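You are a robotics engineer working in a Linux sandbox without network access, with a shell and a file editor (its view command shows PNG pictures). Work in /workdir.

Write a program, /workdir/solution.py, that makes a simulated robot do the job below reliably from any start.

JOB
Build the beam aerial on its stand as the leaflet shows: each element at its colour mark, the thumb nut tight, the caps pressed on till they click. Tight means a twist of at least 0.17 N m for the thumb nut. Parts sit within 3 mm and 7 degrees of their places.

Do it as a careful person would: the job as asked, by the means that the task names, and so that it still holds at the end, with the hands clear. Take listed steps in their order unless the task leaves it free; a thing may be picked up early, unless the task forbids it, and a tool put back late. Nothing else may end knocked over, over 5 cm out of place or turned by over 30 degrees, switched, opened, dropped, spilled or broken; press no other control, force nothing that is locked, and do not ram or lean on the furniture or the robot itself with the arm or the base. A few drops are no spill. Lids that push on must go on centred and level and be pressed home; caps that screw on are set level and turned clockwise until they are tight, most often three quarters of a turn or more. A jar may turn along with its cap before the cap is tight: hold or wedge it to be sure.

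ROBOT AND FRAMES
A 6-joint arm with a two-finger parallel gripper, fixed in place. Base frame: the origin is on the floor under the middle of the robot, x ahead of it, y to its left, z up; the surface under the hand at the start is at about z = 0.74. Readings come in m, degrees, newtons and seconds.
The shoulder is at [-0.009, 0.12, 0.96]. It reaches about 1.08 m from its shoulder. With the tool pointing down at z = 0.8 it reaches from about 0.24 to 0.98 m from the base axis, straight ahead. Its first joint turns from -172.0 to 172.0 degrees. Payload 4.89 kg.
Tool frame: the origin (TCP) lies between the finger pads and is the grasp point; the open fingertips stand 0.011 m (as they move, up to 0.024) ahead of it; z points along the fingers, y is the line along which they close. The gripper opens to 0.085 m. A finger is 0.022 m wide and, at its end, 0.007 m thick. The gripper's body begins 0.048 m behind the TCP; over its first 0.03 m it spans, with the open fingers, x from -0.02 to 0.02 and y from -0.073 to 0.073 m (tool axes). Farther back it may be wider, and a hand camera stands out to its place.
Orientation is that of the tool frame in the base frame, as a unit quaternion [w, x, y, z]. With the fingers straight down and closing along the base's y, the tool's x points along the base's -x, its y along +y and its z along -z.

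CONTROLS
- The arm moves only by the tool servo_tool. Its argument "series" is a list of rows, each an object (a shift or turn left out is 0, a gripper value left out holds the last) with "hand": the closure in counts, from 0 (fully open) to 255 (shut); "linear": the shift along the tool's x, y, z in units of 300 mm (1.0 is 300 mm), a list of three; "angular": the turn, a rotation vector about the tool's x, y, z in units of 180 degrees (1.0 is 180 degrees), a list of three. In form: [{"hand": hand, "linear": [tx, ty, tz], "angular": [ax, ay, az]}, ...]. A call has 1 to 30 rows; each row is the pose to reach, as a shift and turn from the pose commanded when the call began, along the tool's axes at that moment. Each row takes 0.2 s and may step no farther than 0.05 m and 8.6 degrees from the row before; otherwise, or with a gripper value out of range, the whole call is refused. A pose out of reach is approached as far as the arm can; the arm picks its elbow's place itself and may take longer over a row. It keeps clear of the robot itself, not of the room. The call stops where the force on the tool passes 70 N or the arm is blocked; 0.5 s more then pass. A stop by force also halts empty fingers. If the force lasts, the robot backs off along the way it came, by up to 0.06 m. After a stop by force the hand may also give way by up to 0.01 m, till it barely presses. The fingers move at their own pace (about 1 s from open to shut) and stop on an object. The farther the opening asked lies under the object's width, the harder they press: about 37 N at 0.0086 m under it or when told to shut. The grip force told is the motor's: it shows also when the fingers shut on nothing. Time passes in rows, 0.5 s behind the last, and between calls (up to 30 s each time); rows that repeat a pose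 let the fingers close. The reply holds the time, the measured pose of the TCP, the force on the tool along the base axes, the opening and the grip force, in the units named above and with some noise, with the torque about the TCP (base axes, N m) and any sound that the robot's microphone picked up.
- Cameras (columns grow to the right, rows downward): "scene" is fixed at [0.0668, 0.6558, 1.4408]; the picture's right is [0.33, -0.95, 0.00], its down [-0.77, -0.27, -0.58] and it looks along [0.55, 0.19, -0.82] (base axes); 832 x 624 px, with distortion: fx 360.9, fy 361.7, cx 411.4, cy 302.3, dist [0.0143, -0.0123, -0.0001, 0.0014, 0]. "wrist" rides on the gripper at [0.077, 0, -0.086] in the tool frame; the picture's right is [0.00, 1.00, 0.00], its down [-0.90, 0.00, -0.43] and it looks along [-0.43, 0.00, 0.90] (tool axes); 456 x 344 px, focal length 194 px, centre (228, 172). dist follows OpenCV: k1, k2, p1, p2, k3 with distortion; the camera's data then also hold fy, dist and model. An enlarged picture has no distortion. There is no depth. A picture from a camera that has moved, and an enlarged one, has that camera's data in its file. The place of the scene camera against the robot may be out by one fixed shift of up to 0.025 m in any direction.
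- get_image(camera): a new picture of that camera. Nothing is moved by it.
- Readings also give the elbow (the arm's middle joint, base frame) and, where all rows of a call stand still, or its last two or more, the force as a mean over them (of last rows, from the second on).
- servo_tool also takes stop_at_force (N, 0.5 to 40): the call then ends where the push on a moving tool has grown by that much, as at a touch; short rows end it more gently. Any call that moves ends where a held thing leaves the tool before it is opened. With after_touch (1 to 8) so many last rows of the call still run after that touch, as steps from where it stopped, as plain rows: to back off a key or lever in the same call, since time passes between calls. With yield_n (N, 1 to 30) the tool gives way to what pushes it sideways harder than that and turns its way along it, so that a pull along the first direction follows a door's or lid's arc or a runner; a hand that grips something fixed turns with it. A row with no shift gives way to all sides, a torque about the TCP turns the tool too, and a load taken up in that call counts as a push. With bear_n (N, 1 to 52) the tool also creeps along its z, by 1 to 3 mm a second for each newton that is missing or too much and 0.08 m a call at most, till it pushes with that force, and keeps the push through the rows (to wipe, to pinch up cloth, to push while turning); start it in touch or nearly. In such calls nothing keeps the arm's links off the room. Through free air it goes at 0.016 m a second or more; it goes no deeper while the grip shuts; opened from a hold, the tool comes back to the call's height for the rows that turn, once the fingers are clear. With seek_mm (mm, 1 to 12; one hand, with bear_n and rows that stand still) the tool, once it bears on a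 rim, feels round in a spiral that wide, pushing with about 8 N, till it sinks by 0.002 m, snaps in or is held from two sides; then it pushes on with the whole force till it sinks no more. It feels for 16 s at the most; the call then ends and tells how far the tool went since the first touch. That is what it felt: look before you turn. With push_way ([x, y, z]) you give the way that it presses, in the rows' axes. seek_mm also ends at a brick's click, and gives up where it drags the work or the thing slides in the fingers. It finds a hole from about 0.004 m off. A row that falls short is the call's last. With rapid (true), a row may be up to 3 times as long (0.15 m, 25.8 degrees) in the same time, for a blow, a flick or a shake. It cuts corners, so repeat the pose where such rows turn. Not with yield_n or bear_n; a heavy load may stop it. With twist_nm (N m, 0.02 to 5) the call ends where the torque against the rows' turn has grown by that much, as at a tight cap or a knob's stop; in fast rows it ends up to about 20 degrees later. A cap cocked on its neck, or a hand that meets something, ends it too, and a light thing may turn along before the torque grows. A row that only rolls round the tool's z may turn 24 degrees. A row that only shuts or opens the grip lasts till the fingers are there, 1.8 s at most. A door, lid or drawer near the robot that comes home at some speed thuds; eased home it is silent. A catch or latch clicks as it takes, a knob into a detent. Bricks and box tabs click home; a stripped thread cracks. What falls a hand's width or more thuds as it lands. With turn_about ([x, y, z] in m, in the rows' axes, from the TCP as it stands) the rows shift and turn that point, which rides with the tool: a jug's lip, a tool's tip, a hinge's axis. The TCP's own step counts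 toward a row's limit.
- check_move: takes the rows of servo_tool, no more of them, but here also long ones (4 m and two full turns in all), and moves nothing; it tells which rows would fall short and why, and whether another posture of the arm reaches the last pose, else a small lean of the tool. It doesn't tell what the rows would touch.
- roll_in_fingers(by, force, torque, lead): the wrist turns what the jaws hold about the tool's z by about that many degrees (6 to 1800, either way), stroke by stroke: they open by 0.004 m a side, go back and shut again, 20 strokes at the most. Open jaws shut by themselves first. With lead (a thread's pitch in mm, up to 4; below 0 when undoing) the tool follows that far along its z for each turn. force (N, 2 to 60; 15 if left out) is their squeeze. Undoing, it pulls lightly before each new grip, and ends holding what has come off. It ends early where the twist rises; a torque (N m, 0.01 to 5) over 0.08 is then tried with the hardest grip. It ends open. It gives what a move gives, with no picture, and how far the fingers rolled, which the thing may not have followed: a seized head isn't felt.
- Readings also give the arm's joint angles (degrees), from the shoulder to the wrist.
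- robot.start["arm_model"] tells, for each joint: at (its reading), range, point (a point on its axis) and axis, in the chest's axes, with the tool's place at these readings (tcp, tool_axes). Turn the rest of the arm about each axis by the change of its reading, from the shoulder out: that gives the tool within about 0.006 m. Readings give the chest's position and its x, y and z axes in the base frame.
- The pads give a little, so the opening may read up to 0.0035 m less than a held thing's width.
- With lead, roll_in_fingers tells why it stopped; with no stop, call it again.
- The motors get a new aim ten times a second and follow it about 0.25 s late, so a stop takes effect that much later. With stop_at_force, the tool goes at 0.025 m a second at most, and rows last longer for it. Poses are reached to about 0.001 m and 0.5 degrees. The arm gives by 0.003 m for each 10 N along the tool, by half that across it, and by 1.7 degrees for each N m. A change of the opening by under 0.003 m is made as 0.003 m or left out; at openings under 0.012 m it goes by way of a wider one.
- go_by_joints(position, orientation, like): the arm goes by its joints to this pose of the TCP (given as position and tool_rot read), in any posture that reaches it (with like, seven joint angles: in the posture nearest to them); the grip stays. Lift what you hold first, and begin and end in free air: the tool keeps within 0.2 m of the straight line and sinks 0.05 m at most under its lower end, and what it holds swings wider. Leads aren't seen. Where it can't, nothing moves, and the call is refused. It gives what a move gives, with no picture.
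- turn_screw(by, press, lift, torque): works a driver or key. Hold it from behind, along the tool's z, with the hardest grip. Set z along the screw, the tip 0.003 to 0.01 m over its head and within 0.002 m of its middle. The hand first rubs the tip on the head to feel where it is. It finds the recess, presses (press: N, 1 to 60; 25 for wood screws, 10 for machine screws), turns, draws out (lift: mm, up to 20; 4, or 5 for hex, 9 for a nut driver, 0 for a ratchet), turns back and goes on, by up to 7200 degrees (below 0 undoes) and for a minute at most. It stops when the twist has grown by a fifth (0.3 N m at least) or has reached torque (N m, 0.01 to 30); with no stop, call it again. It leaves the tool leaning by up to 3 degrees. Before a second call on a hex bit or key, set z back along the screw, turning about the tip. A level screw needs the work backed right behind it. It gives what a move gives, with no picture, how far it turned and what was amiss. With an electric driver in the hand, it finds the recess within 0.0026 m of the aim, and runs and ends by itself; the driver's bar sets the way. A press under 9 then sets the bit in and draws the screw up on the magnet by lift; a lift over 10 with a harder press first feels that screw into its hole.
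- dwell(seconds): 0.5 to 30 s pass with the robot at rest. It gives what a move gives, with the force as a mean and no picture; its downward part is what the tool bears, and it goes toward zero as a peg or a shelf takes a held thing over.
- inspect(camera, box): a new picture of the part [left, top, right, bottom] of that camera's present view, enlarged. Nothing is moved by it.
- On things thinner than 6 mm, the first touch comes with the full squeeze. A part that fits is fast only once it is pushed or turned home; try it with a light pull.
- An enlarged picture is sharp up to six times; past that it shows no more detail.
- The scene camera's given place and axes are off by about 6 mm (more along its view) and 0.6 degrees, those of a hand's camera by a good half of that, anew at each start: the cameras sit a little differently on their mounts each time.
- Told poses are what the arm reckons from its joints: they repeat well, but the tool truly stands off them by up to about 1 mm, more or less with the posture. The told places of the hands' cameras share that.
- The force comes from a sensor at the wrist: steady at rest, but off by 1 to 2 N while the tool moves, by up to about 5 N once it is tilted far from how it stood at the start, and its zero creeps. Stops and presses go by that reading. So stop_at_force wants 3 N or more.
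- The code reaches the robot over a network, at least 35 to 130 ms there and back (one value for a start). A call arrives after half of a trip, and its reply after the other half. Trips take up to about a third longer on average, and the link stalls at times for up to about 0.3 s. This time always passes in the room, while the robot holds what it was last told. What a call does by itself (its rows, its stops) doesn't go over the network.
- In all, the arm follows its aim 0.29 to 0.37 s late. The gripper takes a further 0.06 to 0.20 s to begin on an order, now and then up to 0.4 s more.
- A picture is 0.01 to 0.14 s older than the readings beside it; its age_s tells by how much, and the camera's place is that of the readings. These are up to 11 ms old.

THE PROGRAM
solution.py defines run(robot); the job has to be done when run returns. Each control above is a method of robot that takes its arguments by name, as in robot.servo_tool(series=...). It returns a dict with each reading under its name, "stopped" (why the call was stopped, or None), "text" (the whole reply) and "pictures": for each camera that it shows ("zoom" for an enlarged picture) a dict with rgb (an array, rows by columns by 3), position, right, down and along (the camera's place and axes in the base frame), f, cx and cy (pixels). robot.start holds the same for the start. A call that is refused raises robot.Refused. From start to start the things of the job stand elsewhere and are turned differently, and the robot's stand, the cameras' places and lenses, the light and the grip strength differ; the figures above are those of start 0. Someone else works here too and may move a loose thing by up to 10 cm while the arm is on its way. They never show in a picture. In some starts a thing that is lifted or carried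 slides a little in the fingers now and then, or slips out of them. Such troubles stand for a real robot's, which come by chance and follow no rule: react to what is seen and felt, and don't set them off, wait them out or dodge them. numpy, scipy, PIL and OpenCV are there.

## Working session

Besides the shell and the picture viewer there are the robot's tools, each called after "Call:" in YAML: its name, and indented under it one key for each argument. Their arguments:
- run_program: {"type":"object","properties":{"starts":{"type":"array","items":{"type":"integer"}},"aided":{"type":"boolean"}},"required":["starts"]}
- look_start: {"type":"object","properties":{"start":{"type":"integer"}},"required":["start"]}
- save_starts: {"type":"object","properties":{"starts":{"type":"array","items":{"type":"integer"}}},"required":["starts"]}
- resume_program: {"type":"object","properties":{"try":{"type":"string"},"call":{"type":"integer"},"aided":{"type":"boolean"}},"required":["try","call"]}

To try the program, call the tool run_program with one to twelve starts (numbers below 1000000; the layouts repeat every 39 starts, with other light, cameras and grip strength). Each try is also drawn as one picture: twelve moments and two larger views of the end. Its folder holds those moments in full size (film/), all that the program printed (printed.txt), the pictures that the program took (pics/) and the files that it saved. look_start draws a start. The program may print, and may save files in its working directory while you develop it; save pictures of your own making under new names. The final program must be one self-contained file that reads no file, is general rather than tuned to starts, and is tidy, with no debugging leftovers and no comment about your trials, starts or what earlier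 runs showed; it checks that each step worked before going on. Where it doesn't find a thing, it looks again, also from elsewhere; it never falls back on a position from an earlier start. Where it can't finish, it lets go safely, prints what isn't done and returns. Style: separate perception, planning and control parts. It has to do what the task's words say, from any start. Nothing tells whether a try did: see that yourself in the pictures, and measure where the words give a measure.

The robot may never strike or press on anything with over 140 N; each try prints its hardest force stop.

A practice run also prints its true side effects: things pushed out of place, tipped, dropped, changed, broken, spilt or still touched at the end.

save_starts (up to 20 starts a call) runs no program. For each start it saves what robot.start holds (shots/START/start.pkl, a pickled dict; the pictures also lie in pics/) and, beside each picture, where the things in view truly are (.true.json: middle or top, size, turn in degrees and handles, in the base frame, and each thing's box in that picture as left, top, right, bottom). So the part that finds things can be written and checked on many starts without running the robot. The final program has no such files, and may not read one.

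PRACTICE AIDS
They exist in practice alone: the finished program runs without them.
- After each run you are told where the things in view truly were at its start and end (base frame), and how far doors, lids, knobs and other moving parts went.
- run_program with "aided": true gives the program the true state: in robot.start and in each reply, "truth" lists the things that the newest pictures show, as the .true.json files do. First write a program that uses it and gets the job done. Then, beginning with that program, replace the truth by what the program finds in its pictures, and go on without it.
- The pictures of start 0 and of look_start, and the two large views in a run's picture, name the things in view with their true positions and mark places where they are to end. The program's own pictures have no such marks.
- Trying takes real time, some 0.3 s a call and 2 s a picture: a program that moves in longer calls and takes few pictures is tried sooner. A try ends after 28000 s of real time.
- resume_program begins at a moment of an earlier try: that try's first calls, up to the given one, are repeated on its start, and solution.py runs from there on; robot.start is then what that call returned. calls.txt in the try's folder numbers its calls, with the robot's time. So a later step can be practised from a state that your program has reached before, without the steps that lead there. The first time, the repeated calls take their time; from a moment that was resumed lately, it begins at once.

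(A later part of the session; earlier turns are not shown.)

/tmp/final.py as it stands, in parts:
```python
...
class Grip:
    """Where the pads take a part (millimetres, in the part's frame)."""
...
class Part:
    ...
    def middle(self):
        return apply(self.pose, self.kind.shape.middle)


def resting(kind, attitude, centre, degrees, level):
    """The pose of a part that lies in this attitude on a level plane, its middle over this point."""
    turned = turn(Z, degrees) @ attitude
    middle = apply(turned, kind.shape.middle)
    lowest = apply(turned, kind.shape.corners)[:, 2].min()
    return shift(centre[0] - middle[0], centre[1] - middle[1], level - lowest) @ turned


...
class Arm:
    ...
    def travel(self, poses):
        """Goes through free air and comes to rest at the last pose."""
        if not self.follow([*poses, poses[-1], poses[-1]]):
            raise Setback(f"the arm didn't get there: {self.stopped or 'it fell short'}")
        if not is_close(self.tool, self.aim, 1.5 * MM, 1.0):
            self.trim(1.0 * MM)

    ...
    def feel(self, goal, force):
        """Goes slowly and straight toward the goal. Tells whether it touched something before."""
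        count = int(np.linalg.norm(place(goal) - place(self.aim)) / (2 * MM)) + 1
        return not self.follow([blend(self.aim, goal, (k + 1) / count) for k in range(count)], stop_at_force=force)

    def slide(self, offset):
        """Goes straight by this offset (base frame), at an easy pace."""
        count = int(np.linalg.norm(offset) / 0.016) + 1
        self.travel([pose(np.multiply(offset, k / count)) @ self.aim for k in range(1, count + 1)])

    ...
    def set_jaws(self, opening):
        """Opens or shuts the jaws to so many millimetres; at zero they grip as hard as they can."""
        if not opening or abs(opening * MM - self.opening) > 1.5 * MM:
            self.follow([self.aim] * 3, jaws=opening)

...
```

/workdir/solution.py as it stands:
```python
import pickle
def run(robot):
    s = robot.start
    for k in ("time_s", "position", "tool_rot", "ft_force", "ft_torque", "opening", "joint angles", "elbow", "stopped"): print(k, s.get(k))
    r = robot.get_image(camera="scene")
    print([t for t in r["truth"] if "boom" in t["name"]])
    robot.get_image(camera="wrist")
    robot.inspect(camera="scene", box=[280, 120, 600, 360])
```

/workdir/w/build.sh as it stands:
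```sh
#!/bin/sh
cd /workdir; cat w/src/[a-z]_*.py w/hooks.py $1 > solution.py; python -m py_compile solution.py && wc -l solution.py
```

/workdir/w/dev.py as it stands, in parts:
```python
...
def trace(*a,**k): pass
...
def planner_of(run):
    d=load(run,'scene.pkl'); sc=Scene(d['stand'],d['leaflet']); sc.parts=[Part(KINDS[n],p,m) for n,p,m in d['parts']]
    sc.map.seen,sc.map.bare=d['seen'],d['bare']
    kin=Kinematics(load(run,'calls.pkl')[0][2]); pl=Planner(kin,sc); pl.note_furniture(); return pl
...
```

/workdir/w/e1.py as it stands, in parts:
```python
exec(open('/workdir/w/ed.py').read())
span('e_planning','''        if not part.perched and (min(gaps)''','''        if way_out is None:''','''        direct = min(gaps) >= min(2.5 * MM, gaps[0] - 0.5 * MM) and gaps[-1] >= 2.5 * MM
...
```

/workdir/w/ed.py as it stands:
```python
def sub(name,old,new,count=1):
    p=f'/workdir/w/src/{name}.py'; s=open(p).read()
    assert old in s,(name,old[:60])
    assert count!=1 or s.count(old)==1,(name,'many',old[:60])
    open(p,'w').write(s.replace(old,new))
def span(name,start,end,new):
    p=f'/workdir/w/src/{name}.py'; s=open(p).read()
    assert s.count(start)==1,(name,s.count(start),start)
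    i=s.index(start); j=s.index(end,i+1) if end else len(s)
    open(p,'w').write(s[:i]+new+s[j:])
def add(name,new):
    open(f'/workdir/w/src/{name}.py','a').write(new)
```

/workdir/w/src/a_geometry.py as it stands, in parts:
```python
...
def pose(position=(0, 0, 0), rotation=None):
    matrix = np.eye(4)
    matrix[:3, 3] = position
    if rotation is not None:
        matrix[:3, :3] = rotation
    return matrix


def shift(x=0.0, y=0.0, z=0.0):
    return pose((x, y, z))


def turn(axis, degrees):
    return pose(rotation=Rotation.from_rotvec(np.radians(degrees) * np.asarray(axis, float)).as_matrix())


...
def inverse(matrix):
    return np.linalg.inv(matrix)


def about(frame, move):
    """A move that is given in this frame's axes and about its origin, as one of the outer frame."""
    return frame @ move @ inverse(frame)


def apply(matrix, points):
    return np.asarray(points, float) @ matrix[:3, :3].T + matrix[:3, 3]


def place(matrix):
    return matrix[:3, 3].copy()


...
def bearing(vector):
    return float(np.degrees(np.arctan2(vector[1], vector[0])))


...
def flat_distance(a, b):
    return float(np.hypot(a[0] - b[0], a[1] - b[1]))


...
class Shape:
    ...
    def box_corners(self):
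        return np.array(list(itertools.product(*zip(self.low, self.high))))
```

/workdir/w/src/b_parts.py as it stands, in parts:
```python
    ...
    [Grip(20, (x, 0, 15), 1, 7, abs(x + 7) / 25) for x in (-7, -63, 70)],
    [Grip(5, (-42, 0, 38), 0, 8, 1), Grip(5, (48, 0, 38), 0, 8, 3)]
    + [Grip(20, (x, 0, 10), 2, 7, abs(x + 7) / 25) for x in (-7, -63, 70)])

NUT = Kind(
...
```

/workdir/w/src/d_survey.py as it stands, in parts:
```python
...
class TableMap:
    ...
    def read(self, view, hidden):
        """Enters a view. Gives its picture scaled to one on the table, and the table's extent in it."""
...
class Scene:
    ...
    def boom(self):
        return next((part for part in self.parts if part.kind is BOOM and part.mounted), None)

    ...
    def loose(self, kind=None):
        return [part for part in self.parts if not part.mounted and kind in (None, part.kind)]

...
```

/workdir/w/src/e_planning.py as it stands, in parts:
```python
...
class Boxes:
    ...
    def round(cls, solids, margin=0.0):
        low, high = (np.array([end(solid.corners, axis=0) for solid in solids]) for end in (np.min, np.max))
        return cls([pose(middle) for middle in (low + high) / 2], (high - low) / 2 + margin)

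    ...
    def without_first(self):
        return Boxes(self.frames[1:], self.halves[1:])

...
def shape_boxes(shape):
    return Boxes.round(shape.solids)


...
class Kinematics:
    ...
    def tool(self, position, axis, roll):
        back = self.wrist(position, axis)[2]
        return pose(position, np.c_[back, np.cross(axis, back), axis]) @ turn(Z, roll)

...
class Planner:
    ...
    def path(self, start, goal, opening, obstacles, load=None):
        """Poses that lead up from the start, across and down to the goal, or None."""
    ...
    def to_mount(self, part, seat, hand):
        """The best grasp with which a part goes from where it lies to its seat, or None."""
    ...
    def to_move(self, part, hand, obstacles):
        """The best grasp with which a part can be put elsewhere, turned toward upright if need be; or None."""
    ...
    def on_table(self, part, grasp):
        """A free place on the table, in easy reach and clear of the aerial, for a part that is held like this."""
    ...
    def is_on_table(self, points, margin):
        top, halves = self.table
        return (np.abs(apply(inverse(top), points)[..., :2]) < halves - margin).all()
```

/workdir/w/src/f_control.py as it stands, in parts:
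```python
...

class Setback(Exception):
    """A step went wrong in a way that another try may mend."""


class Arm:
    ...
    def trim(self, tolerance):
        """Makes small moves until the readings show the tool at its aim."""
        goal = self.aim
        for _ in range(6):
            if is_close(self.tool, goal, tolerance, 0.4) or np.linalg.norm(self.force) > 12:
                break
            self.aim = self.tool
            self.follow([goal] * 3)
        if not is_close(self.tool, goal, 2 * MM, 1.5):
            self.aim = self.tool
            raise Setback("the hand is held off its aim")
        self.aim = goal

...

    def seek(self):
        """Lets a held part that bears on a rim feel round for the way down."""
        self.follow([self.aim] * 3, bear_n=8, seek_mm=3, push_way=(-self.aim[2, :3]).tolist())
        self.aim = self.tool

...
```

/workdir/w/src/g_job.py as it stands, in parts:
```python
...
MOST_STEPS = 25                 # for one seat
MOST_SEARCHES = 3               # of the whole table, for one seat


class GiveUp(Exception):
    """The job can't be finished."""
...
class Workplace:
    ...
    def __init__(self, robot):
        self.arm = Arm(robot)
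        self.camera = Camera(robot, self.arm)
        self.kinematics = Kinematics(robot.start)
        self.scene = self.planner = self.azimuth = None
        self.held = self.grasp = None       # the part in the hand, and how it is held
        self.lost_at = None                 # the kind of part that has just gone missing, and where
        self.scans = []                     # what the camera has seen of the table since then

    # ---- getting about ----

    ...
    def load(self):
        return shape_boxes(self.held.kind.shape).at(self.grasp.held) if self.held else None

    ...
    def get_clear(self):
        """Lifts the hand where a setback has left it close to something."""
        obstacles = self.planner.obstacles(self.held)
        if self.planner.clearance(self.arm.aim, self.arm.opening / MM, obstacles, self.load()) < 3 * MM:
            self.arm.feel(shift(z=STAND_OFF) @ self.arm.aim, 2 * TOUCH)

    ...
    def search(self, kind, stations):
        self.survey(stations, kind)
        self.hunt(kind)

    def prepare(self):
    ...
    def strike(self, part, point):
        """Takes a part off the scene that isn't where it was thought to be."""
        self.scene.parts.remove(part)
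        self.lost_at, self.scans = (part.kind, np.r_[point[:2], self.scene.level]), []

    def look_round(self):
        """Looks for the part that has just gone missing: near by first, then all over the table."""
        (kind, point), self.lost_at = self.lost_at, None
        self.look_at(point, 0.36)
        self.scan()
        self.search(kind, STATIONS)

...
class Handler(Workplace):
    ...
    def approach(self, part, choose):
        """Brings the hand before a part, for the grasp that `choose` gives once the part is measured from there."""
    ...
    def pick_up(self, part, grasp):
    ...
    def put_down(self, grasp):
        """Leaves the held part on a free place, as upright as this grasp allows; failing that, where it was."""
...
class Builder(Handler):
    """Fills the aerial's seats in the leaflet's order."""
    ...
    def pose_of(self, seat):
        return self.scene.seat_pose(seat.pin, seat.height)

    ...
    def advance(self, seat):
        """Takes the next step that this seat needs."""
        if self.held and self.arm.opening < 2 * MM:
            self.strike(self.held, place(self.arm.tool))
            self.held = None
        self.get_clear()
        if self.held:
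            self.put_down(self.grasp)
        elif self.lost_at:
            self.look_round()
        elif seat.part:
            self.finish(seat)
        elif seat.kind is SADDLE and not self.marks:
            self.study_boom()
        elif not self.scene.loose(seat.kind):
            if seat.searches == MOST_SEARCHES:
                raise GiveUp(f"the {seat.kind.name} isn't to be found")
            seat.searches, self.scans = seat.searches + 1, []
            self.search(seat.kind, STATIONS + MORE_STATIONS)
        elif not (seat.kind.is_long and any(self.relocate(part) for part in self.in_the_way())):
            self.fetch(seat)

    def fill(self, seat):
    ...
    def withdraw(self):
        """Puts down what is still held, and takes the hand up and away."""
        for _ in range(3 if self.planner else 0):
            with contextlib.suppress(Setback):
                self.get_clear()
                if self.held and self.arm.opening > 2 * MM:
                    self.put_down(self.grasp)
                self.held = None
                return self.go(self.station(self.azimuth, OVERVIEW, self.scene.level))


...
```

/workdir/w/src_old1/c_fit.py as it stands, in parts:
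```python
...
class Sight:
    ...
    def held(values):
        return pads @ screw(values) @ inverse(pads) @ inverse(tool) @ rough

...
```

Call:
resume_program:
  try: "028_start1002"
  call: 125
  aided: true

```text
start 1002: the program ran to its end; ended at 259 s after 3 calls; force stops 0; side effects: aerial boom is still touched; picture: runs/031_start1002/film.png
truly, at the start (base frame, m): aerial boom middle [0.411, 0.408, 0.764], turned 157.0 degrees; element saddle middle [0.591, 0.208, 0.75], turned -83.0 degrees; red element middle [0.294, 0.843, 0.747], turned -52.0 degrees; element saddle middle [0.898, 0.498, 0.75], turned -103.0 degrees; gold element middle [0.089, 0.896, 0.747], turned 39.0 degrees; element saddle middle [0.701, 0.484, 0.75], turned 151.0 degrees; green element middle [0.411, 0.692, 0.747], turned -82.0 degrees; element saddle middle [0.605, 0.471, 0.75], turned 113.0 degrees; blue element middle [0.177, 0.817, 0.747], turned -47.0 degrees; element saddle middle [0.783, 0.47, 0.75], turned 101.0 degrees; purple element middle [0.231, 0.664, 0.747], turned -14.0 degrees; thumb nut middle [0.588, 0.287, 0.747], turned 3.0 degrees; keeper cap middle [0.558, 0.447, 0.748], turned 37.0 degrees; keeper cap middle [0.747, 0.408, 0.748], turned -40.0 degrees; keeper cap middle [0.722, 0.299, 0.748], turned 151.0 degrees; keeper cap middle [0.679, 0.234, 0.748], turned -143.0 degrees
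truly, at the end (base frame, m): aerial boom middle [0.379, 0.385, 0.797], turned 93.0 degrees; red element middle [0.294, 0.843, 0.747], turned -52.0 degrees; element saddle middle [0.898, 0.498, 0.75], turned -103.0 degrees; gold element middle [0.089, 0.896, 0.747], turned 39.0 degrees; element saddle middle [0.701, 0.484, 0.75], turned 151.0 degrees; green element middle [0.786, 0.286, 0.747], turned -20.0 degrees; element saddle middle [0.636, 0.405, 0.75], turned 120.0 degrees; blue element middle [0.177, 0.817, 0.747], turned -47.0 degrees; element saddle middle [0.783, 0.47, 0.75], turned 101.0 degrees; purple element middle [0.231, 0.664, 0.747], turned -14.0 degrees; thumb nut middle [0.588, 0.287, 0.747], turned 3.0 degrees; keeper cap middle [0.695, 0.165, 0.748], turned 26.0 degrees; keeper cap middle [0.747, 0.408, 0.748], turned -40.0 degrees; keeper cap middle [0.722, 0.299, 0.748], turned 151.0 degrees; keeper cap middle [0.679, 0.234, 0.748], turned -143.0 degrees; keeper cap middle [0.661, 0.307, 0.748], turned -141.0 degrees
time_s 258.4
position [0.3797, 0.3545, 0.8365]
tool_rot [0.001, 0.581, 0.814, 0.001]
ft_force [-0.7, 0.0, -2.0]
ft_torque [-0.04, -0.12, 0.0]
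opening 0.0043
joint angles [31.7, 13.5, 0.0, 125.2, 138.9, 90.1, 102.7]
elbow [0.141, 0.058, 1.3731]
stopped None
[{'name': 'aerial boom', 'centre': [0.38, 0.385, 0.797], 'size': [0.338, 0.02, 0.048], 'yaw': 93.0, 'tilt': 12, 'foot_top_z': [0.74, 0.853]}]
```

Call:
resume_program:
  try: "028_start1002"
  call: 126
  aided: true

```text
start 1002: the program ran to its end; ended at 263 s after 3 calls; force stops 0; side effects: aerial boom is still touched; picture: runs/032_start1002/film.png
truly, at the start (base frame, m): aerial boom middle [0.411, 0.408, 0.764], turned 157.0 degrees; element saddle middle [0.591, 0.208, 0.75], turned -83.0 degrees; red element middle [0.294, 0.843, 0.747], turned -52.0 degrees; element saddle middle [0.898, 0.498, 0.75], turned -103.0 degrees; gold element middle [0.089, 0.896, 0.747], turned 39.0 degrees; element saddle middle [0.701, 0.484, 0.75], turned 151.0 degrees; green element middle [0.411, 0.692, 0.747], turned -82.0 degrees; element saddle middle [0.605, 0.471, 0.75], turned 113.0 degrees; blue element middle [0.177, 0.817, 0.747], turned -47.0 degrees; element saddle middle [0.783, 0.47, 0.75], turned 101.0 degrees; purple element middle [0.231, 0.664, 0.747], turned -14.0 degrees; thumb nut middle [0.588, 0.287, 0.747], turned 3.0 degrees; keeper cap middle [0.558, 0.447, 0.748], turned 37.0 degrees; keeper cap middle [0.747, 0.408, 0.748], turned -40.0 degrees; keeper cap middle [0.722, 0.299, 0.748], turned 151.0 degrees; keeper cap middle [0.679, 0.234, 0.748], turned -143.0 degrees
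truly, at the end (base frame, m): aerial boom middle [0.438, 0.499, 0.817], turned 108.0 degrees; element saddle middle [0.591, 0.208, 0.75], turned -83.0 degrees; red element middle [0.294, 0.843, 0.747], turned -52.0 degrees; element saddle middle [0.898, 0.498, 0.75], turned -103.0 degrees; gold element middle [0.089, 0.896, 0.747], turned 39.0 degrees; element saddle middle [0.701, 0.484, 0.75], turned 151.0 degrees; green element middle [0.786, 0.286, 0.747], turned -20.0 degrees; element saddle middle [0.636, 0.405, 0.75], turned 120.0 degrees; blue element middle [0.177, 0.817, 0.747], turned -47.0 degrees; element saddle middle [0.783, 0.47, 0.75], turned 101.0 degrees; purple element middle [0.231, 0.664, 0.747], turned -14.0 degrees; keeper cap middle [0.695, 0.165, 0.748], turned 26.0 degrees; keeper cap middle [0.747, 0.408, 0.748], turned -40.0 degrees; keeper cap middle [0.722, 0.299, 0.748], turned 151.0 degrees; keeper cap middle [0.679, 0.234, 0.748], turned -143.0 degrees; keeper cap middle [0.661, 0.307, 0.748], turned -141.0 degrees
time_s 262.9
position [0.448, 0.4453, 0.8199]
tool_rot [-0.385, 0.583, 0.599, 0.392]
ft_force [-4.6, -5.3, 42.4]
ft_torque [-0.24, -0.13, 0.76]
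opening 0.0047
joint angles [12.5, 44.8, 0.0, 129.4, 200.2, 26.2, 117.3]
elbow [0.3511, 0.072, 1.2611]
stopped None
[{'name': 'aerial boom', 'centre': [0.438, 0.499, 0.817], 'size': [0.338, 0.02, 0.048], 'yaw': 108.0, 'tilt': 20, 'foot_top_z': [0.74, 0.894]}]
```

```bash
cd /workdir; cat w/exp_tumble.py; echo -----; cat w/exp_rod.py; echo ----; cat w/dev.py; echo ----; cat w/bench2.py; grep -l "grasp boom 5 " runs/*/log.txt
```

```text
def _run(robot):
    job = Builder(robot); job.prepare(); arm, kin = job.arm, job.kinematics
    rng = np.random.default_rng(int(abs(robot.start["position"][0]) * 1e4))
    chosen = [min(job.scene.loose(k), key=lambda p: flat_distance(p.middle, kin.base)) for k in (CAP, NUT, SADDLE, ELEMENTS["purple"], BOOM)]
    chosen += [sorted(job.scene.loose(k), key=lambda p: flat_distance(p.middle, kin.base))[1] for k in (CAP, SADDLE)]
    for part in chosen:
        try:
            # leave it in a tumbled attitude, by the program's own means
            att = part.kind.tumbles[rng.integers(min(2, len(part.kind.tumbles)))] if part.kind is not CAP and part.kind is not NUT else part.kind.tumbles[0]
            for goal in [att] + ([part.kind.tumbles[-1]] if not part.kind.is_long and rng.random() < 0.6 else []):
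                keep = best_attitude
                def wanted(kind, held, width, goal=goal):
                    k = replace(kind, tumbles=[]); k.__class__ = type("K", (Kind,), {"attitudes": [goal]})
                    return keep(k, held, width)
                globals()["best_attitude"] = wanted
                try:
                    g = job.approach(part, lambda: job.planner.to_move(part, arm.aim, job.planner.obstacles(part)))
                    if not g: trace("no tumble grasp"); break
                    job.pick_up(part, g); a = wanted(part.kind, g.held, g.width)
                    job.planner.to_move, tm = (lambda *a: Grasp(0, 0, 0, 0, rights=True)), job.planner.to_move
                    try: job.put_down(g)
                    finally: del job.planner.to_move
                finally: globals()["best_attitude"] = keep
                trace("TUMBLED", part.kind.name, [(t["centre"], t["tilt"]) for t in _calls[-1][2]["truth"] if flat_distance(t["centre"], part.middle) < 0.03])
        except Setback as s:
            trace("SETBACK", s); job.held = None; arm.set_jaws(60); arm.slide(0.05 * Z)
    job.scene.parts = []; job.lost_at = None; job.survey(STATIONS); trace("scene2", scene=job.scene, planner=job.planner, mounting=job.camera.mounting)
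    try: job.build()
    except (GiveUp, Setback) as reason: trace("GIVE UP", reason); print(reason)
    job.withdraw(); print([str(seat) for seat in job.seats if not seat.done])
-----
def _run(robot):
    global TIP_ROOM
    job = Builder(robot); arm = job.arm; job.prepare(); pl = job.planner
    parts = [p for p in job.scene.loose() if "element" in p.kind.name]
    def options(part, y, lean):
        obs = pl.obstacles(part)
        gs = square_grasps(part, [Grip(7.5, (0, s * y, 7), across, 7) for s in SIDES for across in (0, 2)], [lean])
        return cheapest(pl.ranked(gs, arm.aim), lambda g: pl.workable(part, g, obs))
    part = min(parts, key=lambda p: sum(options(p, y, l) is None for y in (30, 62) for l in (0, 12, -12)) + pl.effort(p, pl.obstacles(p)) / 10)
    for room in (2.0, 0.6):
        TIP_ROOM = room * MM
        for y in (30, 47, 62):
            for lean in (0, 12, -12, 24):
                try:
                    g = job.approach(part, lambda: options(part, y, lean))
                    if g is None: continue
                    pl.failed_grasps.clear()
                    arm.travel([g.tool @ shift(z=-0.025)]); arm.trim(0.7 * MM); arm.feel(g.tool, TOUCH); z0 = arm.tool[2, 3] - g.tool[2, 3]; arm.set_jaws(0)
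                    f = arm.force[2]; o = arm.opening
                    try: arm.slide(0.03 * Z); ok = arm.opening; t = [(t["tilt"], t["centre"][2]) for t in arm.reply["truth"] if t["name"] == part.kind.name]; arm.feel(g.tool, 5)
                    except Setback: ok = 0; t = None
                    print(room, y, lean, "bite", round(fingertips(7.5) - apply(g.held, (0, 0, 0.007))[2] / MM if lean == 0 else 0, 1), f"z0 {z0 / MM:.1f} f {f} {o} -> {ok}", t)
                    arm.set_jaws(18); arm.back_off(STAND_OFF)
                except Setback as s: print(room, y, lean, s); return
----
import glob,pickle,sys,time
def trace(*a,**k): pass
for f in sorted(glob.glob('/workdir/w/src/[a-z]_*.py')): exec(compile(open(f).read(),f,'exec'))
np.set_printoptions(suppress=True,precision=4,linewidth=170)
def load(run,name='shots.pkl'): return pickle.load(open(f'/workdir/runs/{run}/{name}','rb'))
def tile(ims,n,name='/workdir/w/v.png'):
    ims=list(ims)
    while len(ims)%n: ims.append(np.zeros_like(ims[0]))
    cv2.imwrite(name,np.vstack([np.hstack(ims[i:i+n]) for i in range(0,len(ims),n)]))
def overlay(v,items,sc=1):
    im=cv2.resize(v.rgb[:,:,::-1],None,fx=sc,fy=sc,interpolation=cv2.INTER_CUBIC)
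    for it in items:
        shape,T=it[:2]
        s=Sight(v,shape,list(it[2]) if len(it)>2 else []); C=inverse(v.pose)@T
        pts,tg,n,tr=s.match(C,2); px=v.pixels(apply(C,pts)); m=np.abs(((px-tg)*n).sum(1))
        for u,ok in zip(px,(tr>0.3)&(m<1.3)): cv2.circle(im,tuple(np.round((u+0.5)*sc-0.5).astype(int).tolist()),0 if sc==1 else 1,(0,255,0) if ok else (0,0,255),-1)
    return im
def views(run):
    out=load(run,'views.pkl')
    for d in out.values():
        v=View.__new__(View); vars(v).update(d['geo']); v.rgb=cv2.imdecode(d['png'],1); v._slopes={}
        v.hand=[(s,v.tool) for s in fingers(round(d['opening']/MM))+HAND_BODY[:2]]; d['view']=v
    return out
KINDS={'aerial boom':BOOM,'thumb nut':NUT,'element saddle':SADDLE,'keeper cap':CAP,**{k.name:k for k in KIT}}
def truth(c,i,name): return [t for t in c[i][2].get('truth',[]) if name in t['name']]
def planner_of(run):
    d=load(run,'scene.pkl'); sc=Scene(d['stand'],d['leaflet']); sc.parts=[Part(KINDS[n],p,m) for n,p,m in d['parts']]
    sc.map.seen,sc.map.bare=d['seen'],d['bare']
    kin=Kinematics(load(run,'calls.pkl')[0][2]); pl=Planner(kin,sc); pl.note_furniture(); return pl
def state(run,k):
    pl=planner_of(run); pl.scene.parts=[Part(KINDS[n],p,m,q) for n,p,m,q in load(run,'states.pkl')[k]['parts']]; return pl
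def scans_of(run,ids):
    V=views(run); out=[]
    for i in ids:
        if 'masks' in V[i]:
            bits,names=V[i]['masks']; a=np.unpackbits(bits)[:(len(names)+1)*344*456].reshape(-1,344,456)>0
            out.append((V[i]['view'],dict(zip(names,a)),a[-1]))
    return out
----
exec(open('/workdir/w/dev.py').read())
import re,os
def cases():
    out=[]
    for r in ('016_start39','017_start4','017_start6','015_start39','014_start1'):
        level=load(r,'scene.pkl')['stand'][2,3]
        for i,d in views(r).items():
            w=d['words']
            if w.startswith('sample'):
                m=re.match(r'sample (.*) \[(.*)\] (\d+) (\S+) (\S+)',w); k=KINDS[m[1]]; c=np.array(eval(m[2])); tilt=int(m[3])
                if k.is_long: continue
            elif w.startswith(('look','recognise')):
                k=next(k for n,k in KINDS.items() if w.split(' ',1)[1].startswith(n)); c=apply(d['poses'][0],k.shape.middle)
                if k.is_long or not d['truth']: continue
                t=[t for t in d['truth'] if KINDS.get(t['name']) is k and flat_distance(t['centre'],c)<0.016 and t['centre'][2]<0.758]
                if not t: continue
                tilt=t[0]['tilt']
                if tilt==0 and float(w.split()[-1])>0.75 and i%4: continue
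            else: continue
            out.append((r,i,k,c,tilt,level,d['view'],w))
    return out
C=cases(); rng=np.random.default_rng(0); t0=time.time(); bad=0; sup=[]
part=int(sys.argv[1]) if len(sys.argv)>1 else 0
for r,i,k,c,tilt,level,v,w in C[part::2]:
    res=[]
    for rep in range(2):
        g=c+np.r_[rng.uniform(-1,1,2)*0.004,0]
        where,s=identify(Sight(v,k.shape),k,g,level,0.012 if rep else 0.018,expected=0*Z)
        res.append((round(np.degrees(np.arccos(np.clip(where[2,2],-1,1)))),s)); sup.append(s)
    if any(abs(a-tilt)>30 or s<0.52 for a,s in res): bad+=1; print(r,i,k.name,tilt,[(a,round(s,2)) for a,s in res],w[:9])
print(len(C[part::2]),'bad',bad,'mean',np.mean(sup),f'{(time.time()-t0)/len(sup):.2f}s each')
runs/017_start4/log.txt
runs/019_start25/log.txt
runs/019_start6/log.txt
runs/020_start25/log.txt
runs/020_start6/log.txt
runs/026_start78/log.txt
```

```bash
cd /workdir; cat > /tmp/e.py <<'EOF'
exec(open('/workdir/w/ed.py').read())
sub('b_parts','''    [Grip(5, (-42, 0, 38), 0, 8, 1), Grip(5, (48, 0, 38), 0, 8, 3)]
    + [Grip(20, (x, 0, 10), 2, 7, abs(x + 7) / 25) for x in (-7, -63, 70)])
''','''    [Grip(48, (-63.5, 0, 38), 0, 8, 1), Grip(70, (-117.5, 0, 38), 0, 8, 6)]     # over two pins: on one it swivels
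    + [Grip(20, (x, 0, 10), 2, 7, abs(x + 7) / 25) for x in (-7, -63, 70)])
''')
sub('f_control','''    def seek(self):
''','''    def is_jammed(self):
        """Whether the tool has just run into something, or bears on it."""
        return any(word in self.stopped for word in ("its limit", "blocked")) or np.linalg.norm(self.force) > JAMMED

    def seek(self):
''')
sub('f_control','''np.linalg.norm(self.force) > 12:''','''self.is_jammed():''')
sub('f_control','''class Setback(Exception):
''','''JAMMED = 12     # newtons on the tool that neither a load nor the sensor's error explains


class Setback(Exception):
''')
sub('g_job','''MOST_SEARCHES = 3               # of the whole table, for one seat
''','''MOST_SEARCHES = 3               # of the whole table, for one seat
MOST_KNOCKS = 3                 # in the whole job
''')
sub('g_job','''        self.scans = []                     # what the camera has seen of the table since then
''','''        self.scans = []                     # what the camera has seen of the table since then
        self.knocks = 0
''')
sub('g_job','''        """Lifts the hand where a setback has left it close to something."""
        obstacles = self.planner.obstacles(self.held)
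''','''        """Frees the hand where a setback has left it against something, or close to it."""
        if self.arm.is_jammed():
            self.knocks += 1
            if self.held:
                self.arm.set_jaws(self.grasp.opening)
                self.note_loss()
            self.arm.feel(self.arm.aim @ shift(z=-STAND_OFF), 2 * TOUCH)
        elif self.held and self.arm.opening < 2 * MM:
            self.note_loss()
        obstacles = self.planner.obstacles(self.held)
''')
sub('g_job','''    def look_round(self):
''','''    def note_loss(self):
        self.strike(self.held, place(self.arm.tool))
        self.held = None

    def look_round(self):
''')
sub('g_job','''        if self.held and self.arm.opening < 2 * MM:
            self.strike(self.held, place(self.arm.tool))
            self.held = None
        self.get_clear()
        if self.held:
''','''        self.get_clear()
        if self.knocks == MOST_KNOCKS:
            raise GiveUp("the hand keeps meeting something that it doesn't see")
        if self.held:
''')
sub('g_job','''                if self.held and self.arm.opening > 2 * MM:
                    self.put_down(self.grasp)
                self.held = None
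                return''','''                if self.held:
                    self.put_down(self.grasp)
                return''')
EOF
python /tmp/e.py; grep -h -o "stopped[^|]*" runs/*/log.txt | sed 's/[0-9]\+/N/g' | cut -c1-150 | sort | uniq -c | sort -rn | head -20
cat > w/t34.py <<'EOF'
exec(open('/workdir/w/dev.py').read())
rng=np.random.default_rng(1); res=[]
for run in ('029_start1002','026_start75','026_start76','026_start77'):
    pl=planner_of(run); sc=pl.scene; boom=next(p for p in sc.parts if p.kind is BOOM); home=boom.middle
    hand=pl.kinematics.tool(home+0.3*Z,-Z,0)
    n=0
    while n<8:
        c=home+np.r_[rng.uniform(-0.1,0.1,2),0]; 
        boom.pose=resting(BOOM,BOOM.tumbles[rng.integers(2)],c,rng.uniform(0,360) if n%2 else -45+180*rng.integers(2)+rng.normal(0,15),sc.level)
        if shape_boxes(BOOM.shape).at(boom.pose).gap(pl.obstacles(boom).without_first())<0.002 or not pl.is_on_table(boom.middle,0.02): continue
        n+=1; t=time.time(); g=pl.to_move(boom,hand,pl.obstacles(boom))
        p=g and pl.on_table(boom,g)
        print(run,boom.middle[:2],round(bearing(boom.pose[:3,0])),g and (g.width,round(g.cost,1),g.rights,round(np.degrees(np.arccos(-g.tool[2,2])))),p and (round(p.pose[2,2]),round(np.degrees(np.arccos(-(p.pose@inverse(g.held))[2,2]))),p.drop),f'{time.time()-t:.1f}s')
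EOF
python w/t34.py
```

```text
    558 stopped in row N: the force on the tool changed by as much as was asked; the commanded pose now lies on the row's line, as far along as the tool got
     71 stopped: the twist at the wrist rose to the torque asked for
     57 stopped in row N: the held thing left the tool; the commanded pose is now the measured one
      4 stopped on its way: stopped in row N: the held thing left the tool; the commanded pose is now the measured one
      2 stopped: the grip shut on nothing
      2 stopped: it has come off its thread and is still held
      1 stopped on its way: {self.reply['stopped']}")
      1 stopped in row N: it sank and bears again, or is held from two sides; the commanded pose is now the measured one
029_start1002 [0.3725 0.3929] 144 (48, np.float64(10.4), np.True_, 24) (1, 66, 0.0) 1.2s
029_start1002 [0.3761 0.4659] 109 (48, np.float64(9.3), np.True_, 24) (1, 66, 0.0) 1.5s
029_start1002 [0.3626 0.4583] -26 (48, np.float64(9.3), np.True_, 24) (1, 66, 0.0) 1.2s
029_start1002 [0.4134 0.3314] -80 (48, np.float64(9.3), np.True_, 24) (1, 66, 0.0) 1.2s
029_start1002 [0.4288 0.3603] -46 (48, np.float64(10.7), np.True_, 35) (1, 55, 0.0) 0.2s
029_start1002 [0.4706 0.3465] 29 (48, np.float64(9.7), np.True_, 24) (1, 66, 0.0) 1.4s
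029_start1002 [0.4422 0.3574] 111 (48, np.float64(9.3), np.True_, 24) (1, 66, 0.0) 1.2s
029_start1002 [0.3862 0.4533] 155 (48, np.float64(9.3), np.True_, 24) (1, 66, 0.0) 1.3s
026_start75 [0.3254 0.3806] -22 (48, np.float64(9.4), np.True_, 24) (1, 66, 0.0) 1.1s
026_start75 [0.3377 0.3624] 161 (48, np.float64(9.4), np.True_, 24) (1, 66, 0.0) 0.6s
026_start75 [0.3494 0.3484] 141 (48, np.float64(9.3), np.True_, 24) (1, 66, 0.0) 0.6s
026_start75 [0.3311 0.3937] 142 (48, np.float64(9.3), np.True_, 24) (1, 66, 0.0) 1.2s
026_start75 [0.3806 0.3297] -42 (48, np.float64(9.3), np.True_, 24) (1, 66, 0.0) 0.5s
026_start75 [0.2643 0.4177] 137 (48, np.float64(9.4), np.True_, 24) (1, 66, 0.0) 0.7s
026_start75 [0.3867 0.3465] 145 (48, np.float64(9.3), np.True_, 24) (1, 66, 0.0) 0.8s
026_start75 [0.3048 0.367 ] -75 (48, np.float64(9.3), np.True_, 24) (1, 66, 0.0) 0.6s
026_start76 [0.1939 0.6285] -64 (70, np.float64(15.4), np.True_, 24) (1, 66, 0.0) 0.9s
026_start76 [0.1673 0.574 ] 52 (48, np.float64(9.6), np.True_, 24) (1, 66, 0.0) 0.7s
026_start76 [0.2799 0.5272] -55 (48, np.float64(9.3), np.True_, 24) (1, 66, 0.0) 0.8s
026_start76 [0.2563 0.5241] 104 (48, np.float64(9.4), np.True_, 24) (1, 66, 0.0) 0.8s
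026_start76 [0.1559 0.6202] 112 (48, np.float64(10.2), np.True_, 24) (1, 66, 0.0) 0.9s
026_start76 [0.2871 0.5396] 139 (48, np.float64(9.3), np.True_, 24) (1, 66, 0.0) 0.7s
026_start76 [0.1428 0.6335] 131 (48, np.float64(9.3), np.True_, 24) (1, 66, 0.0) 0.8s
026_start76 [0.2479 0.5718] 153 (48, np.float64(10.7), np.True_, 35) (1, 55, 0.0) 0.7s
026_start77 [0.549  0.5204] 146 (48, np.float64(10.4), np.True_, 24) (1, 66, 0.0) 1.0s
026_start77 [0.4932 0.5528] 44 (48, np.float64(9.8), np.True_, 24) (1, 66, 0.0) 1.1s
026_start77 [0.5179 0.5213] -45 (48, np.float64(21.6), np.False_, 0) (0, 0, np.float64(3.642919299551295e-17)) 1.3s
026_start77 [0.4869 0.5525] 126 (48, np.float64(10.7), np.True_, 35) (1, 55, 0.0) 0.3s
026_start77 [0.6173 0.4782] 141 (48, np.float64(10.5), np.True_, 24) (1, 66, 0.0) 1.1s
026_start77 [0.4842 0.5469] 141 (48, np.float64(10.5), np.True_, 24) (1, 66, 0.0) 1.2s
026_start77 [0.5292 0.4758] -50 (48, np.float64(10.6), np.True_, 24) (1, 66, 0.0) 1.1s
026_start77 [0.4667 0.4775] 57 (48, np.float64(10.8), np.True_, 24) (1, 66, 0.0) 1.1s
```

```bash
cd /workdir; cat > w/exp_boom.py <<'EOF'
def _run(robot):
    job = Builder(robot); job.prepare(); arm, pl = job.arm, job.planner
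    rng = np.random.default_rng(int(abs(robot.start["position"][0]) * 1e4)); seat = job.seats[0]
    def true():
        t = [t for t in robot.get_image(camera="scene")["truth"] if "boom" in t["name"]]
        return t and (t[0]["yaw"], t[0]["tilt"], t[0]["foot_top_z"])
    put = job.put_down
    def put_down(g):
        a = true(); go = job.try_to_go; seen = []
        def going(goal): ok = go(goal); seen.append(true()); return ok
        job.try_to_go = going
        try: put(g)
        finally: del job.try_to_go; print("  w", g.width, "lean", round(np.degrees(np.arccos(-g.tool[2, 2]))), "lifted", a, "over", seen[-1:], "end", true())
    job.put_down = put_down
    def until_ready():
        for _ in range(14):
            try:
                job.get_clear()
                if job.held: job.put_down(job.grasp)
                elif job.lost_at: job.look_round()
                elif not job.scene.loose(BOOM): job.search(BOOM, STATIONS + MORE_STATIONS)
                else:
                    part = job.scene.loose(BOOM)[0]
                    g = job.approach(part, lambda: pl.to_mount(part, job.pose_of(seat), arm.aim) or pl.to_move(part, arm.aim, pl.obstacles(part)))
                    if g is None: print("  no grasp"); return False
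                    job.pick_up(part, g)
                    if g.mounts: return True
                    job.put_down(g)
            except Setback as s: print("  setback", str(s)[:70]); trace("SETBACK", s)
    for k in range(5):
        if not until_ready(): print("STUCK"); return
        for _ in range(30):
            goal = pose(np.r_[rng.uniform(-0.04, 0.04, 2), 0.012]) @ about(pose(place(arm.aim)), turn(Z, rng.normal(0, 20))) @ arm.aim @ turn(X, rng.choice([-52, 52]))
            if pl.is_on_table(apply(goal @ job.grasp.held, BOOM.shape.box_corners()), 0.02) and pl.path(arm.aim, goal, 30, pl.obstacles(job.held), job.load()): break
        else: print("no tumble"); return
        try: job.go(goal); arm.set_jaws(50); arm.slide(0.08 * Z)
        except Setback as s: print("  (", s, ")")
        job.note_loss(); print("dropped", true())
    until_ready()
EOF
sh w/build.sh w/exp_boom.py
```

```text
2335 solution.py
```

Call:
run_program:
  starts: [27,11,14,20]
  aided: true

```text
start 27: the program ran to its end; ended at 578 s after 249 calls; force stops 0; side effects: aerial boom is still touched; picture: runs/033_start27/film.png
truly, at the start (base frame, m): aerial boom middle [0.411, 0.408, 0.764], turned 157.0 degrees; element saddle middle [0.591, 0.208, 0.75], turned -83.0 degrees; red element middle [0.294, 0.843, 0.747], turned -52.0 degrees; element saddle middle [0.897, 0.498, 0.75], turned -103.0 degrees; gold element middle [0.089, 0.896, 0.747], turned 39.0 degrees; element saddle middle [0.701, 0.484, 0.75], turned 151.0 degrees; green element middle [0.411, 0.692, 0.747], turned -82.0 degrees; element saddle middle [0.605, 0.471, 0.75], turned 113.0 degrees; blue element middle [0.177, 0.817, 0.747], turned -47.0 degrees; element saddle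 middle [0.783, 0.47, 0.75], turned 101.0 degrees; purple element middle [0.231, 0.664, 0.747], turned -14.0 degrees; thumb nut middle [0.588, 0.287, 0.747], turned 3.0 degrees; keeper cap middle [0.558, 0.447, 0.748], turned 37.0 degrees; keeper cap middle [0.747, 0.408, 0.748], turned -40.0 degrees; keeper cap middle [0.722, 0.299, 0.748], turned 151.0 degrees; keeper cap middle [0.679, 0.235, 0.748], turned -143.0 degrees
truly, at the end (base frame, m): aerial boom middle [0.546, 0.405, 0.809], turned 0.0 degrees; element saddle middle [0.591, 0.208, 0.75], turned -83.0 degrees; red element middle [0.294, 0.843, 0.747], turned -52.0 degrees; element saddle middle [0.897, 0.498, 0.75], turned -103.0 degrees; gold element middle [0.089, 0.896, 0.747], turned 39.0 degrees; element saddle middle [0.701, 0.484, 0.75], turned 151.0 degrees; green element middle [0.411, 0.692, 0.747], turned -82.0 degrees; element saddle middle [0.605, 0.471, 0.75], turned 113.0 degrees; blue element middle [0.177, 0.817, 0.747], turned -47.0 degrees; element saddle middle [0.783, 0.47, 0.75], turned 101.0 degrees; purple element middle [0.231, 0.664, 0.747], turned -14.0 degrees; thumb nut middle [0.588, 0.287, 0.747], turned 3.0 degrees; keeper cap middle [0.558, 0.447, 0.748], turned 37.0 degrees; keeper cap middle [0.747, 0.408, 0.748], turned -40.0 degrees; keeper cap middle [0.722, 0.299, 0.748], turned 151.0 degrees; keeper cap middle [0.679, 0.235, 0.748], turned -143.0 degrees
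dropped (150.0, 90, [0.74, 0.76])
  w 48 lean 24 lifted (150.0, 90, [0.78, 0.801]) over [(0.0, 0, [0.76, 0.808])] end (0.0, 0, [0.74, 0.788])
dropped (-18.0, 90, [0.74, 0.76])
  w 48 lean 24 lifted (-18.0, 90, [0.78, 0.801]) over [(0.0, 0, [0.759, 0.808])] end (0.0, 0, [0.74, 0.788])
dropped (-6.0, 90, [0.74, 0.76])
  w 48 lean 24 lifted (-6.0, 90, [0.78, 0.801]) over [(0.0, 0, [0.758, 0.808])] end (0.0, 0, [0.74, 0.788])
dropped (-25.0, 0, [0.74, 0.788])
dropped (-12.0, 90, [0.74, 0.76])
  setback the fingers didn't get round the boom
  w 48 lean 24 lifted (-11.0, 90, [0.781, 0.802]) over [(0.0, 0, [0.758, 0.808])] end (0.0, 0, [0.74, 0.788])

start 11: the program ran to its end; ended at 470 s after 223 calls; force stops 0; side effects: aerial boom is still touched; picture: runs/033_start11/film.png
truly, at the start (base frame, m): aerial boom middle [0.409, 0.372, 0.764], turned -45.0 degrees; element saddle middle [0.499, 0.64, 0.75], turned 83.0 degrees; red element middle [0.23, 0.828, 0.747], turned -45.0 degrees; element saddle middle [0.571, 0.334, 0.75], turned 71.0 degrees; gold element middle [0.108, 0.965, 0.747], turned 133.0 degrees; element saddle middle [0.717, 0.598, 0.75], turned -114.0 degrees; green element middle [0.279, 0.608, 0.747], turned 162.0 degrees; element saddle middle [0.557, 0.554, 0.75], turned 17.0 degrees; blue element middle [0.112, 0.814, 0.747], turned 168.0 degrees; element saddle middle [0.598, 0.464, 0.75], turned 52.0 degrees; purple element middle [0.25, 0.793, 0.747], turned -52.0 degrees; thumb nut middle [0.418, 0.481, 0.747], turned 12.0 degrees; keeper cap middle [0.589, 0.518, 0.748], turned -9.0 degrees; keeper cap middle [0.729, 0.416, 0.748], turned -8.0 degrees; keeper cap middle [0.731, 0.47, 0.748], turned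 30.0 degrees; keeper cap middle [0.65, 0.252, 0.748], turned 87.0 degrees
truly, at the end (base frame, m): aerial boom middle [0.81, 0.381, 0.809], turned 20.0 degrees; element saddle middle [0.499, 0.64, 0.75], turned 83.0 degrees; element saddle middle [0.571, 0.334, 0.75], turned 71.0 degrees; element saddle middle [0.717, 0.598, 0.75], turned -114.0 degrees; green element middle [0.279, 0.608, 0.747], turned 162.0 degrees; element saddle middle [0.557, 0.554, 0.75], turned 17.0 degrees; element saddle middle [0.598, 0.464, 0.75], turned 52.0 degrees; purple element middle [0.25, 0.793, 0.747], turned -52.0 degrees; thumb nut middle [0.418, 0.481, 0.747], turned 12.0 degrees; keeper cap middle [0.589, 0.518, 0.748], turned -9.0 degrees; keeper cap middle [0.729, 0.416, 0.748], turned -8.0 degrees; keeper cap middle [0.731, 0.47, 0.748], turned 30.0 degrees; keeper cap middle [0.65, 0.252, 0.748], turned 87.0 degrees; keeper cap middle [0.657, 0.412, 0.748], turned -36.0 degrees
dropped (-41.0, 90, [0.74, 0.76])
  w 48 lean 24 lifted (-41.0, 90, [0.781, 0.802]) over [(20.0, 0, [0.759, 0.809])] end (20.0, 0, [0.74, 0.788])
dropped (37.0, 90, [0.74, 0.76])
  w 48 lean 24 lifted (37.0, 91, [0.78, 0.801]) over [(20.0, 1, [0.76, 0.809])] end (21.0, 0, [0.74, 0.788])
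dropped (21.0, 0, [0.74, 0.788])
dropped (47.0, 0, [0.74, 0.788])
dropped (52.0, 90, [0.74, 0.76])
  w 48 lean 24 lifted (52.0, 90, [0.781, 0.801]) over [(20.0, 0, [0.76, 0.809])] end (20.0, 0, [0.74, 0.788])

start 14: the program ran to its end; ended at 144 s after 73 calls; force stops 0; side effects: aerial boom is still touched; picture: runs/033_start14/film.png
truly, at the start (base frame, m): aerial boom middle [0.528, 0.258, 0.764], turned 136.0 degrees; element saddle middle [0.704, 0.468, 0.75], turned -22.0 degrees; red element middle [0.322, 0.731, 0.747], turned -47.0 degrees; element saddle middle [0.746, 0.386, 0.75], turned -56.0 degrees; gold element middle [0.221, 0.835, 0.747], turned 167.0 degrees; element saddle middle [0.681, 0.274, 0.75], turned -83.0 degrees; green element middle [0.407, 0.636, 0.747], turned 100.0 degrees; element saddle middle [0.918, 0.14, 0.75], turned 168.0 degrees; blue element middle [0.359, 0.851, 0.747], turned -45.0 degrees; element saddle middle [0.671, 0.381, 0.75], turned -34.0 degrees; purple element middle [0.363, 0.701, 0.747], turned -47.0 degrees; thumb nut middle [0.555, 0.392, 0.747], turned 122.0 degrees; keeper cap middle [0.641, 0.333, 0.748], turned -71.0 degrees; keeper cap middle [0.796, 0.339, 0.748], turned -136.0 degrees; keeper cap middle [0.906, 0.338, 0.748], turned -56.0 degrees; keeper cap middle [0.769, 0.264, 0.748], turned -155.0 degrees
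truly, at the end (base frame, m): aerial boom middle [0.528, 0.259, 0.809], turned 137.0 degrees; red element middle [0.322, 0.731, 0.747], turned -47.0 degrees; element saddle middle [0.746, 0.386, 0.75], turned -56.0 degrees; gold element middle [0.221, 0.835, 0.747], turned 167.0 degrees; element saddle middle [0.681, 0.274, 0.75], turned -83.0 degrees; green element middle [0.407, 0.636, 0.747], turned 100.0 degrees; element saddle middle [0.918, 0.14, 0.75], turned 168.0 degrees; blue element middle [0.359, 0.851, 0.747], turned -45.0 degrees; element saddle middle [0.671, 0.381, 0.75], turned -34.0 degrees; purple element middle [0.363, 0.701, 0.747], turned -47.0 degrees; thumb nut middle [0.555, 0.392, 0.747], turned 122.0 degrees; keeper cap middle [0.641, 0.333, 0.748], turned -71.0 degrees; keeper cap middle [0.796, 0.339, 0.748], turned -136.0 degrees; keeper cap middle [0.906, 0.338, 0.748], turned -56.0 degrees; keeper cap middle [0.769, 0.264, 0.748], turned -155.0 degrees; keeper cap middle [0.738, 0.334, 0.748], turned -60.0 degrees
no tumble

start 20: the program ran to its end; ended at 505 s after 231 calls; force stops 0; side effects: aerial boom is still touched; picture: runs/033_start20/film.png
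truly, at the start (base frame, m): aerial boom middle [0.413, 0.36, 0.764], turned -74.0 degrees; element saddle middle [0.615, 0.189, 0.75], turned 56.0 degrees; red element middle [0.239, 0.705, 0.747], turned -42.0 degrees; element saddle middle [0.541, 0.443, 0.75], turned -30.0 degrees; gold element middle [0.092, 0.721, 0.747], turned -93.0 degrees; element saddle middle [0.747, 0.135, 0.75], turned -131.0 degrees; green element middle [0.364, 0.603, 0.747], turned -53.0 degrees; element saddle middle [0.949, 0.278, 0.75], turned -24.0 degrees; blue element middle [0.225, 0.816, 0.747], turned 104.0 degrees; element saddle middle [0.663, 0.283, 0.75], turned 61.0 degrees; purple element middle [0.271, 0.603, 0.747], turned -60.0 degrees; thumb nut middle [0.579, 0.148, 0.747], turned -85.0 degrees; keeper cap middle [0.754, 0.472, 0.748], turned 33.0 degrees; keeper cap middle [0.707, 0.374, 0.748], turned -101.0 degrees; keeper cap middle [0.749, 0.262, 0.748], turned -61.0 degrees; keeper cap middle [0.781, 0.293, 0.748], turned 112.0 degrees
truly, at the end (base frame, m): aerial boom middle [0.574, 0.395, 0.809], turned -139.0 degrees; element saddle middle [0.615, 0.189, 0.75], turned 56.0 degrees; red element middle [0.239, 0.705, 0.747], turned -42.0 degrees; element saddle middle [0.539, 0.451, 0.75], turned -34.0 degrees; gold element middle [0.092, 0.721, 0.747], turned -93.0 degrees; element saddle middle [0.747, 0.135, 0.75], turned -131.0 degrees; green element middle [0.364, 0.603, 0.747], turned -53.0 degrees; element saddle middle [0.949, 0.278, 0.75], turned -24.0 degrees; blue element middle [0.225, 0.816, 0.747], turned 104.0 degrees; element saddle middle [0.663, 0.283, 0.75], turned 61.0 degrees; purple element middle [0.271, 0.603, 0.747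], turned -60.0 degrees; thumb nut middle [0.579, 0.148, 0.747], turned -85.0 degrees; keeper cap middle [0.754, 0.472, 0.748], turned 33.0 degrees; keeper cap middle [0.707, 0.374, 0.748], turned -101.0 degrees; keeper cap middle [0.749, 0.262, 0.748], turned -61.0 degrees; keeper cap middle [0.781, 0.293, 0.748], turned 112.0 degrees
dropped (-56.0, 0, [0.74, 0.788])
dropped (-34.0, 90, [0.74, 0.76])
  w 20 lean 0 lifted (-34.0, 90, [0.785, 0.805]) over [(40.0, 90, [0.759, 0.781])] end (40.0, 90, [0.74, 0.76])
  w 70 lean 24 lifted (40.0, 90, [0.78, 0.801]) over [(60.0, 1, [0.756, 0.809])] end (60.0, 0, [0.74, 0.788])
dropped (16.0, 0, [0.74, 0.788])
dropped (17.0, 90, [0.74, 0.76])
  w 48 lean 24 lifted (17.0, 90, [0.781, 0.801]) over [(-140.0, 1, [0.759, 0.809])] end (-139.0, 0, [0.74, 0.788])
dropped (-164.0, 90, [0.74, 0.76])
  w 48 lean 24 lifted (-164.0, 90, [0.78, 0.802]) over [(-140.0, 1, [0.758, 0.811])] end (-139.0, 0, [0.74, 0.788])
```

```bash
cd /workdir; grep -B6 -A4 "didn't get round" runs/033_start27/log.txt | sed 's/  */ /g' | cut -c1-200; cat > w/exp_jam.py <<'EOF'
def _run(robot):
    job = Builder(robot); job.prepare(); arm = job.arm; go = job.go; done = set()
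    def going(goal):
        go(goal)
        if job.held and job.held.kind is BOOM and flat_distance(place(goal), place(job.scene.stand)) < 0.08 and "boom" not in done:
            done.add("boom"); arm.travel([shift(0.012, 0.012) @ arm.aim @ turn(Z, 20)])
            arm.travel([shift(z=-0.004 * k) @ arm.aim for k in range(1, 17)])
        if not job.held and job.seats[0].done and "empty" not in done:
            done.add("empty"); go(job.kinematics.tool(place(job.scene.stand) + 0.14 * Z, -Z, 0)); arm.set_jaws(0)
            arm.travel([shift(z=-0.004 * k) @ arm.aim for k in range(1, 14)])
    job.go = going
    try:
        for seat in job.seats[:3]: job.fill(seat)
    except (GiveUp, Setback) as reason: trace("GIVE UP", reason); print(reason)
    job.withdraw(); print(job.knocks, [seat.done for seat in job.seats[:3]])
EOF
sh w/build.sh w/exp_jam.py
```

```text
look boom [ 3.2741 -12.5802 0.0326] 0 0.511 <t054>
grasp boom 48 8.606 False True [-0.0867 -0.3974 -0.9135] 135.477
look boom [-1.0239 -0.5123 -0.0199] 0 0.431 <t055>
 #210 t=486.0 servo_tool 13 {'stop_at_force': 6} h= p=[0.6005, 0.3917, 0.7654] f=[-0.4, -0.2, 1.4] tq=[0.13, -0.06, 0.07] op=0.0589 g=0.0 
 #211 t=488.3 servo_tool 3 {} h=255 p=[0.6005, 0.3917, 0.7663] f=[1.3, -0.7, 1.9] tq=[0.08, 0.04, 0.13] op=0.0047 g=30.5 
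 #212 t=490.4 servo_tool 3 {} h=80 p=[0.6002, 0.3918, 0.7654] f=[0.6, -0.4, 0.9] tq=[0.12, 0.07, 0.02] op=0.0583 g=0.1 
SETBACK the fingers didn't get round the boom <s0>
 #216 t=502.3 servo_tool 3 {} h=1 p=[0.4717, 0.3503, 0.9752] f=[-0.2, -0.5, 1.1] tq=[0.08, -0.01, 0.01] op=0.0853 g=0.0 
recognise boom [0.5446 0.3568 0.7497] 0 0.850 <t056>
scan <t057>
 #219 t=509.4 servo_tool 3 {} h=80 p=[0.4717, 0.3503, 0.9752] f=[-0.1, -0.4, 1.3] tq=[0.06, -0.01, 0.01] op=0.0583 g=0.1 
2311 solution.py
```

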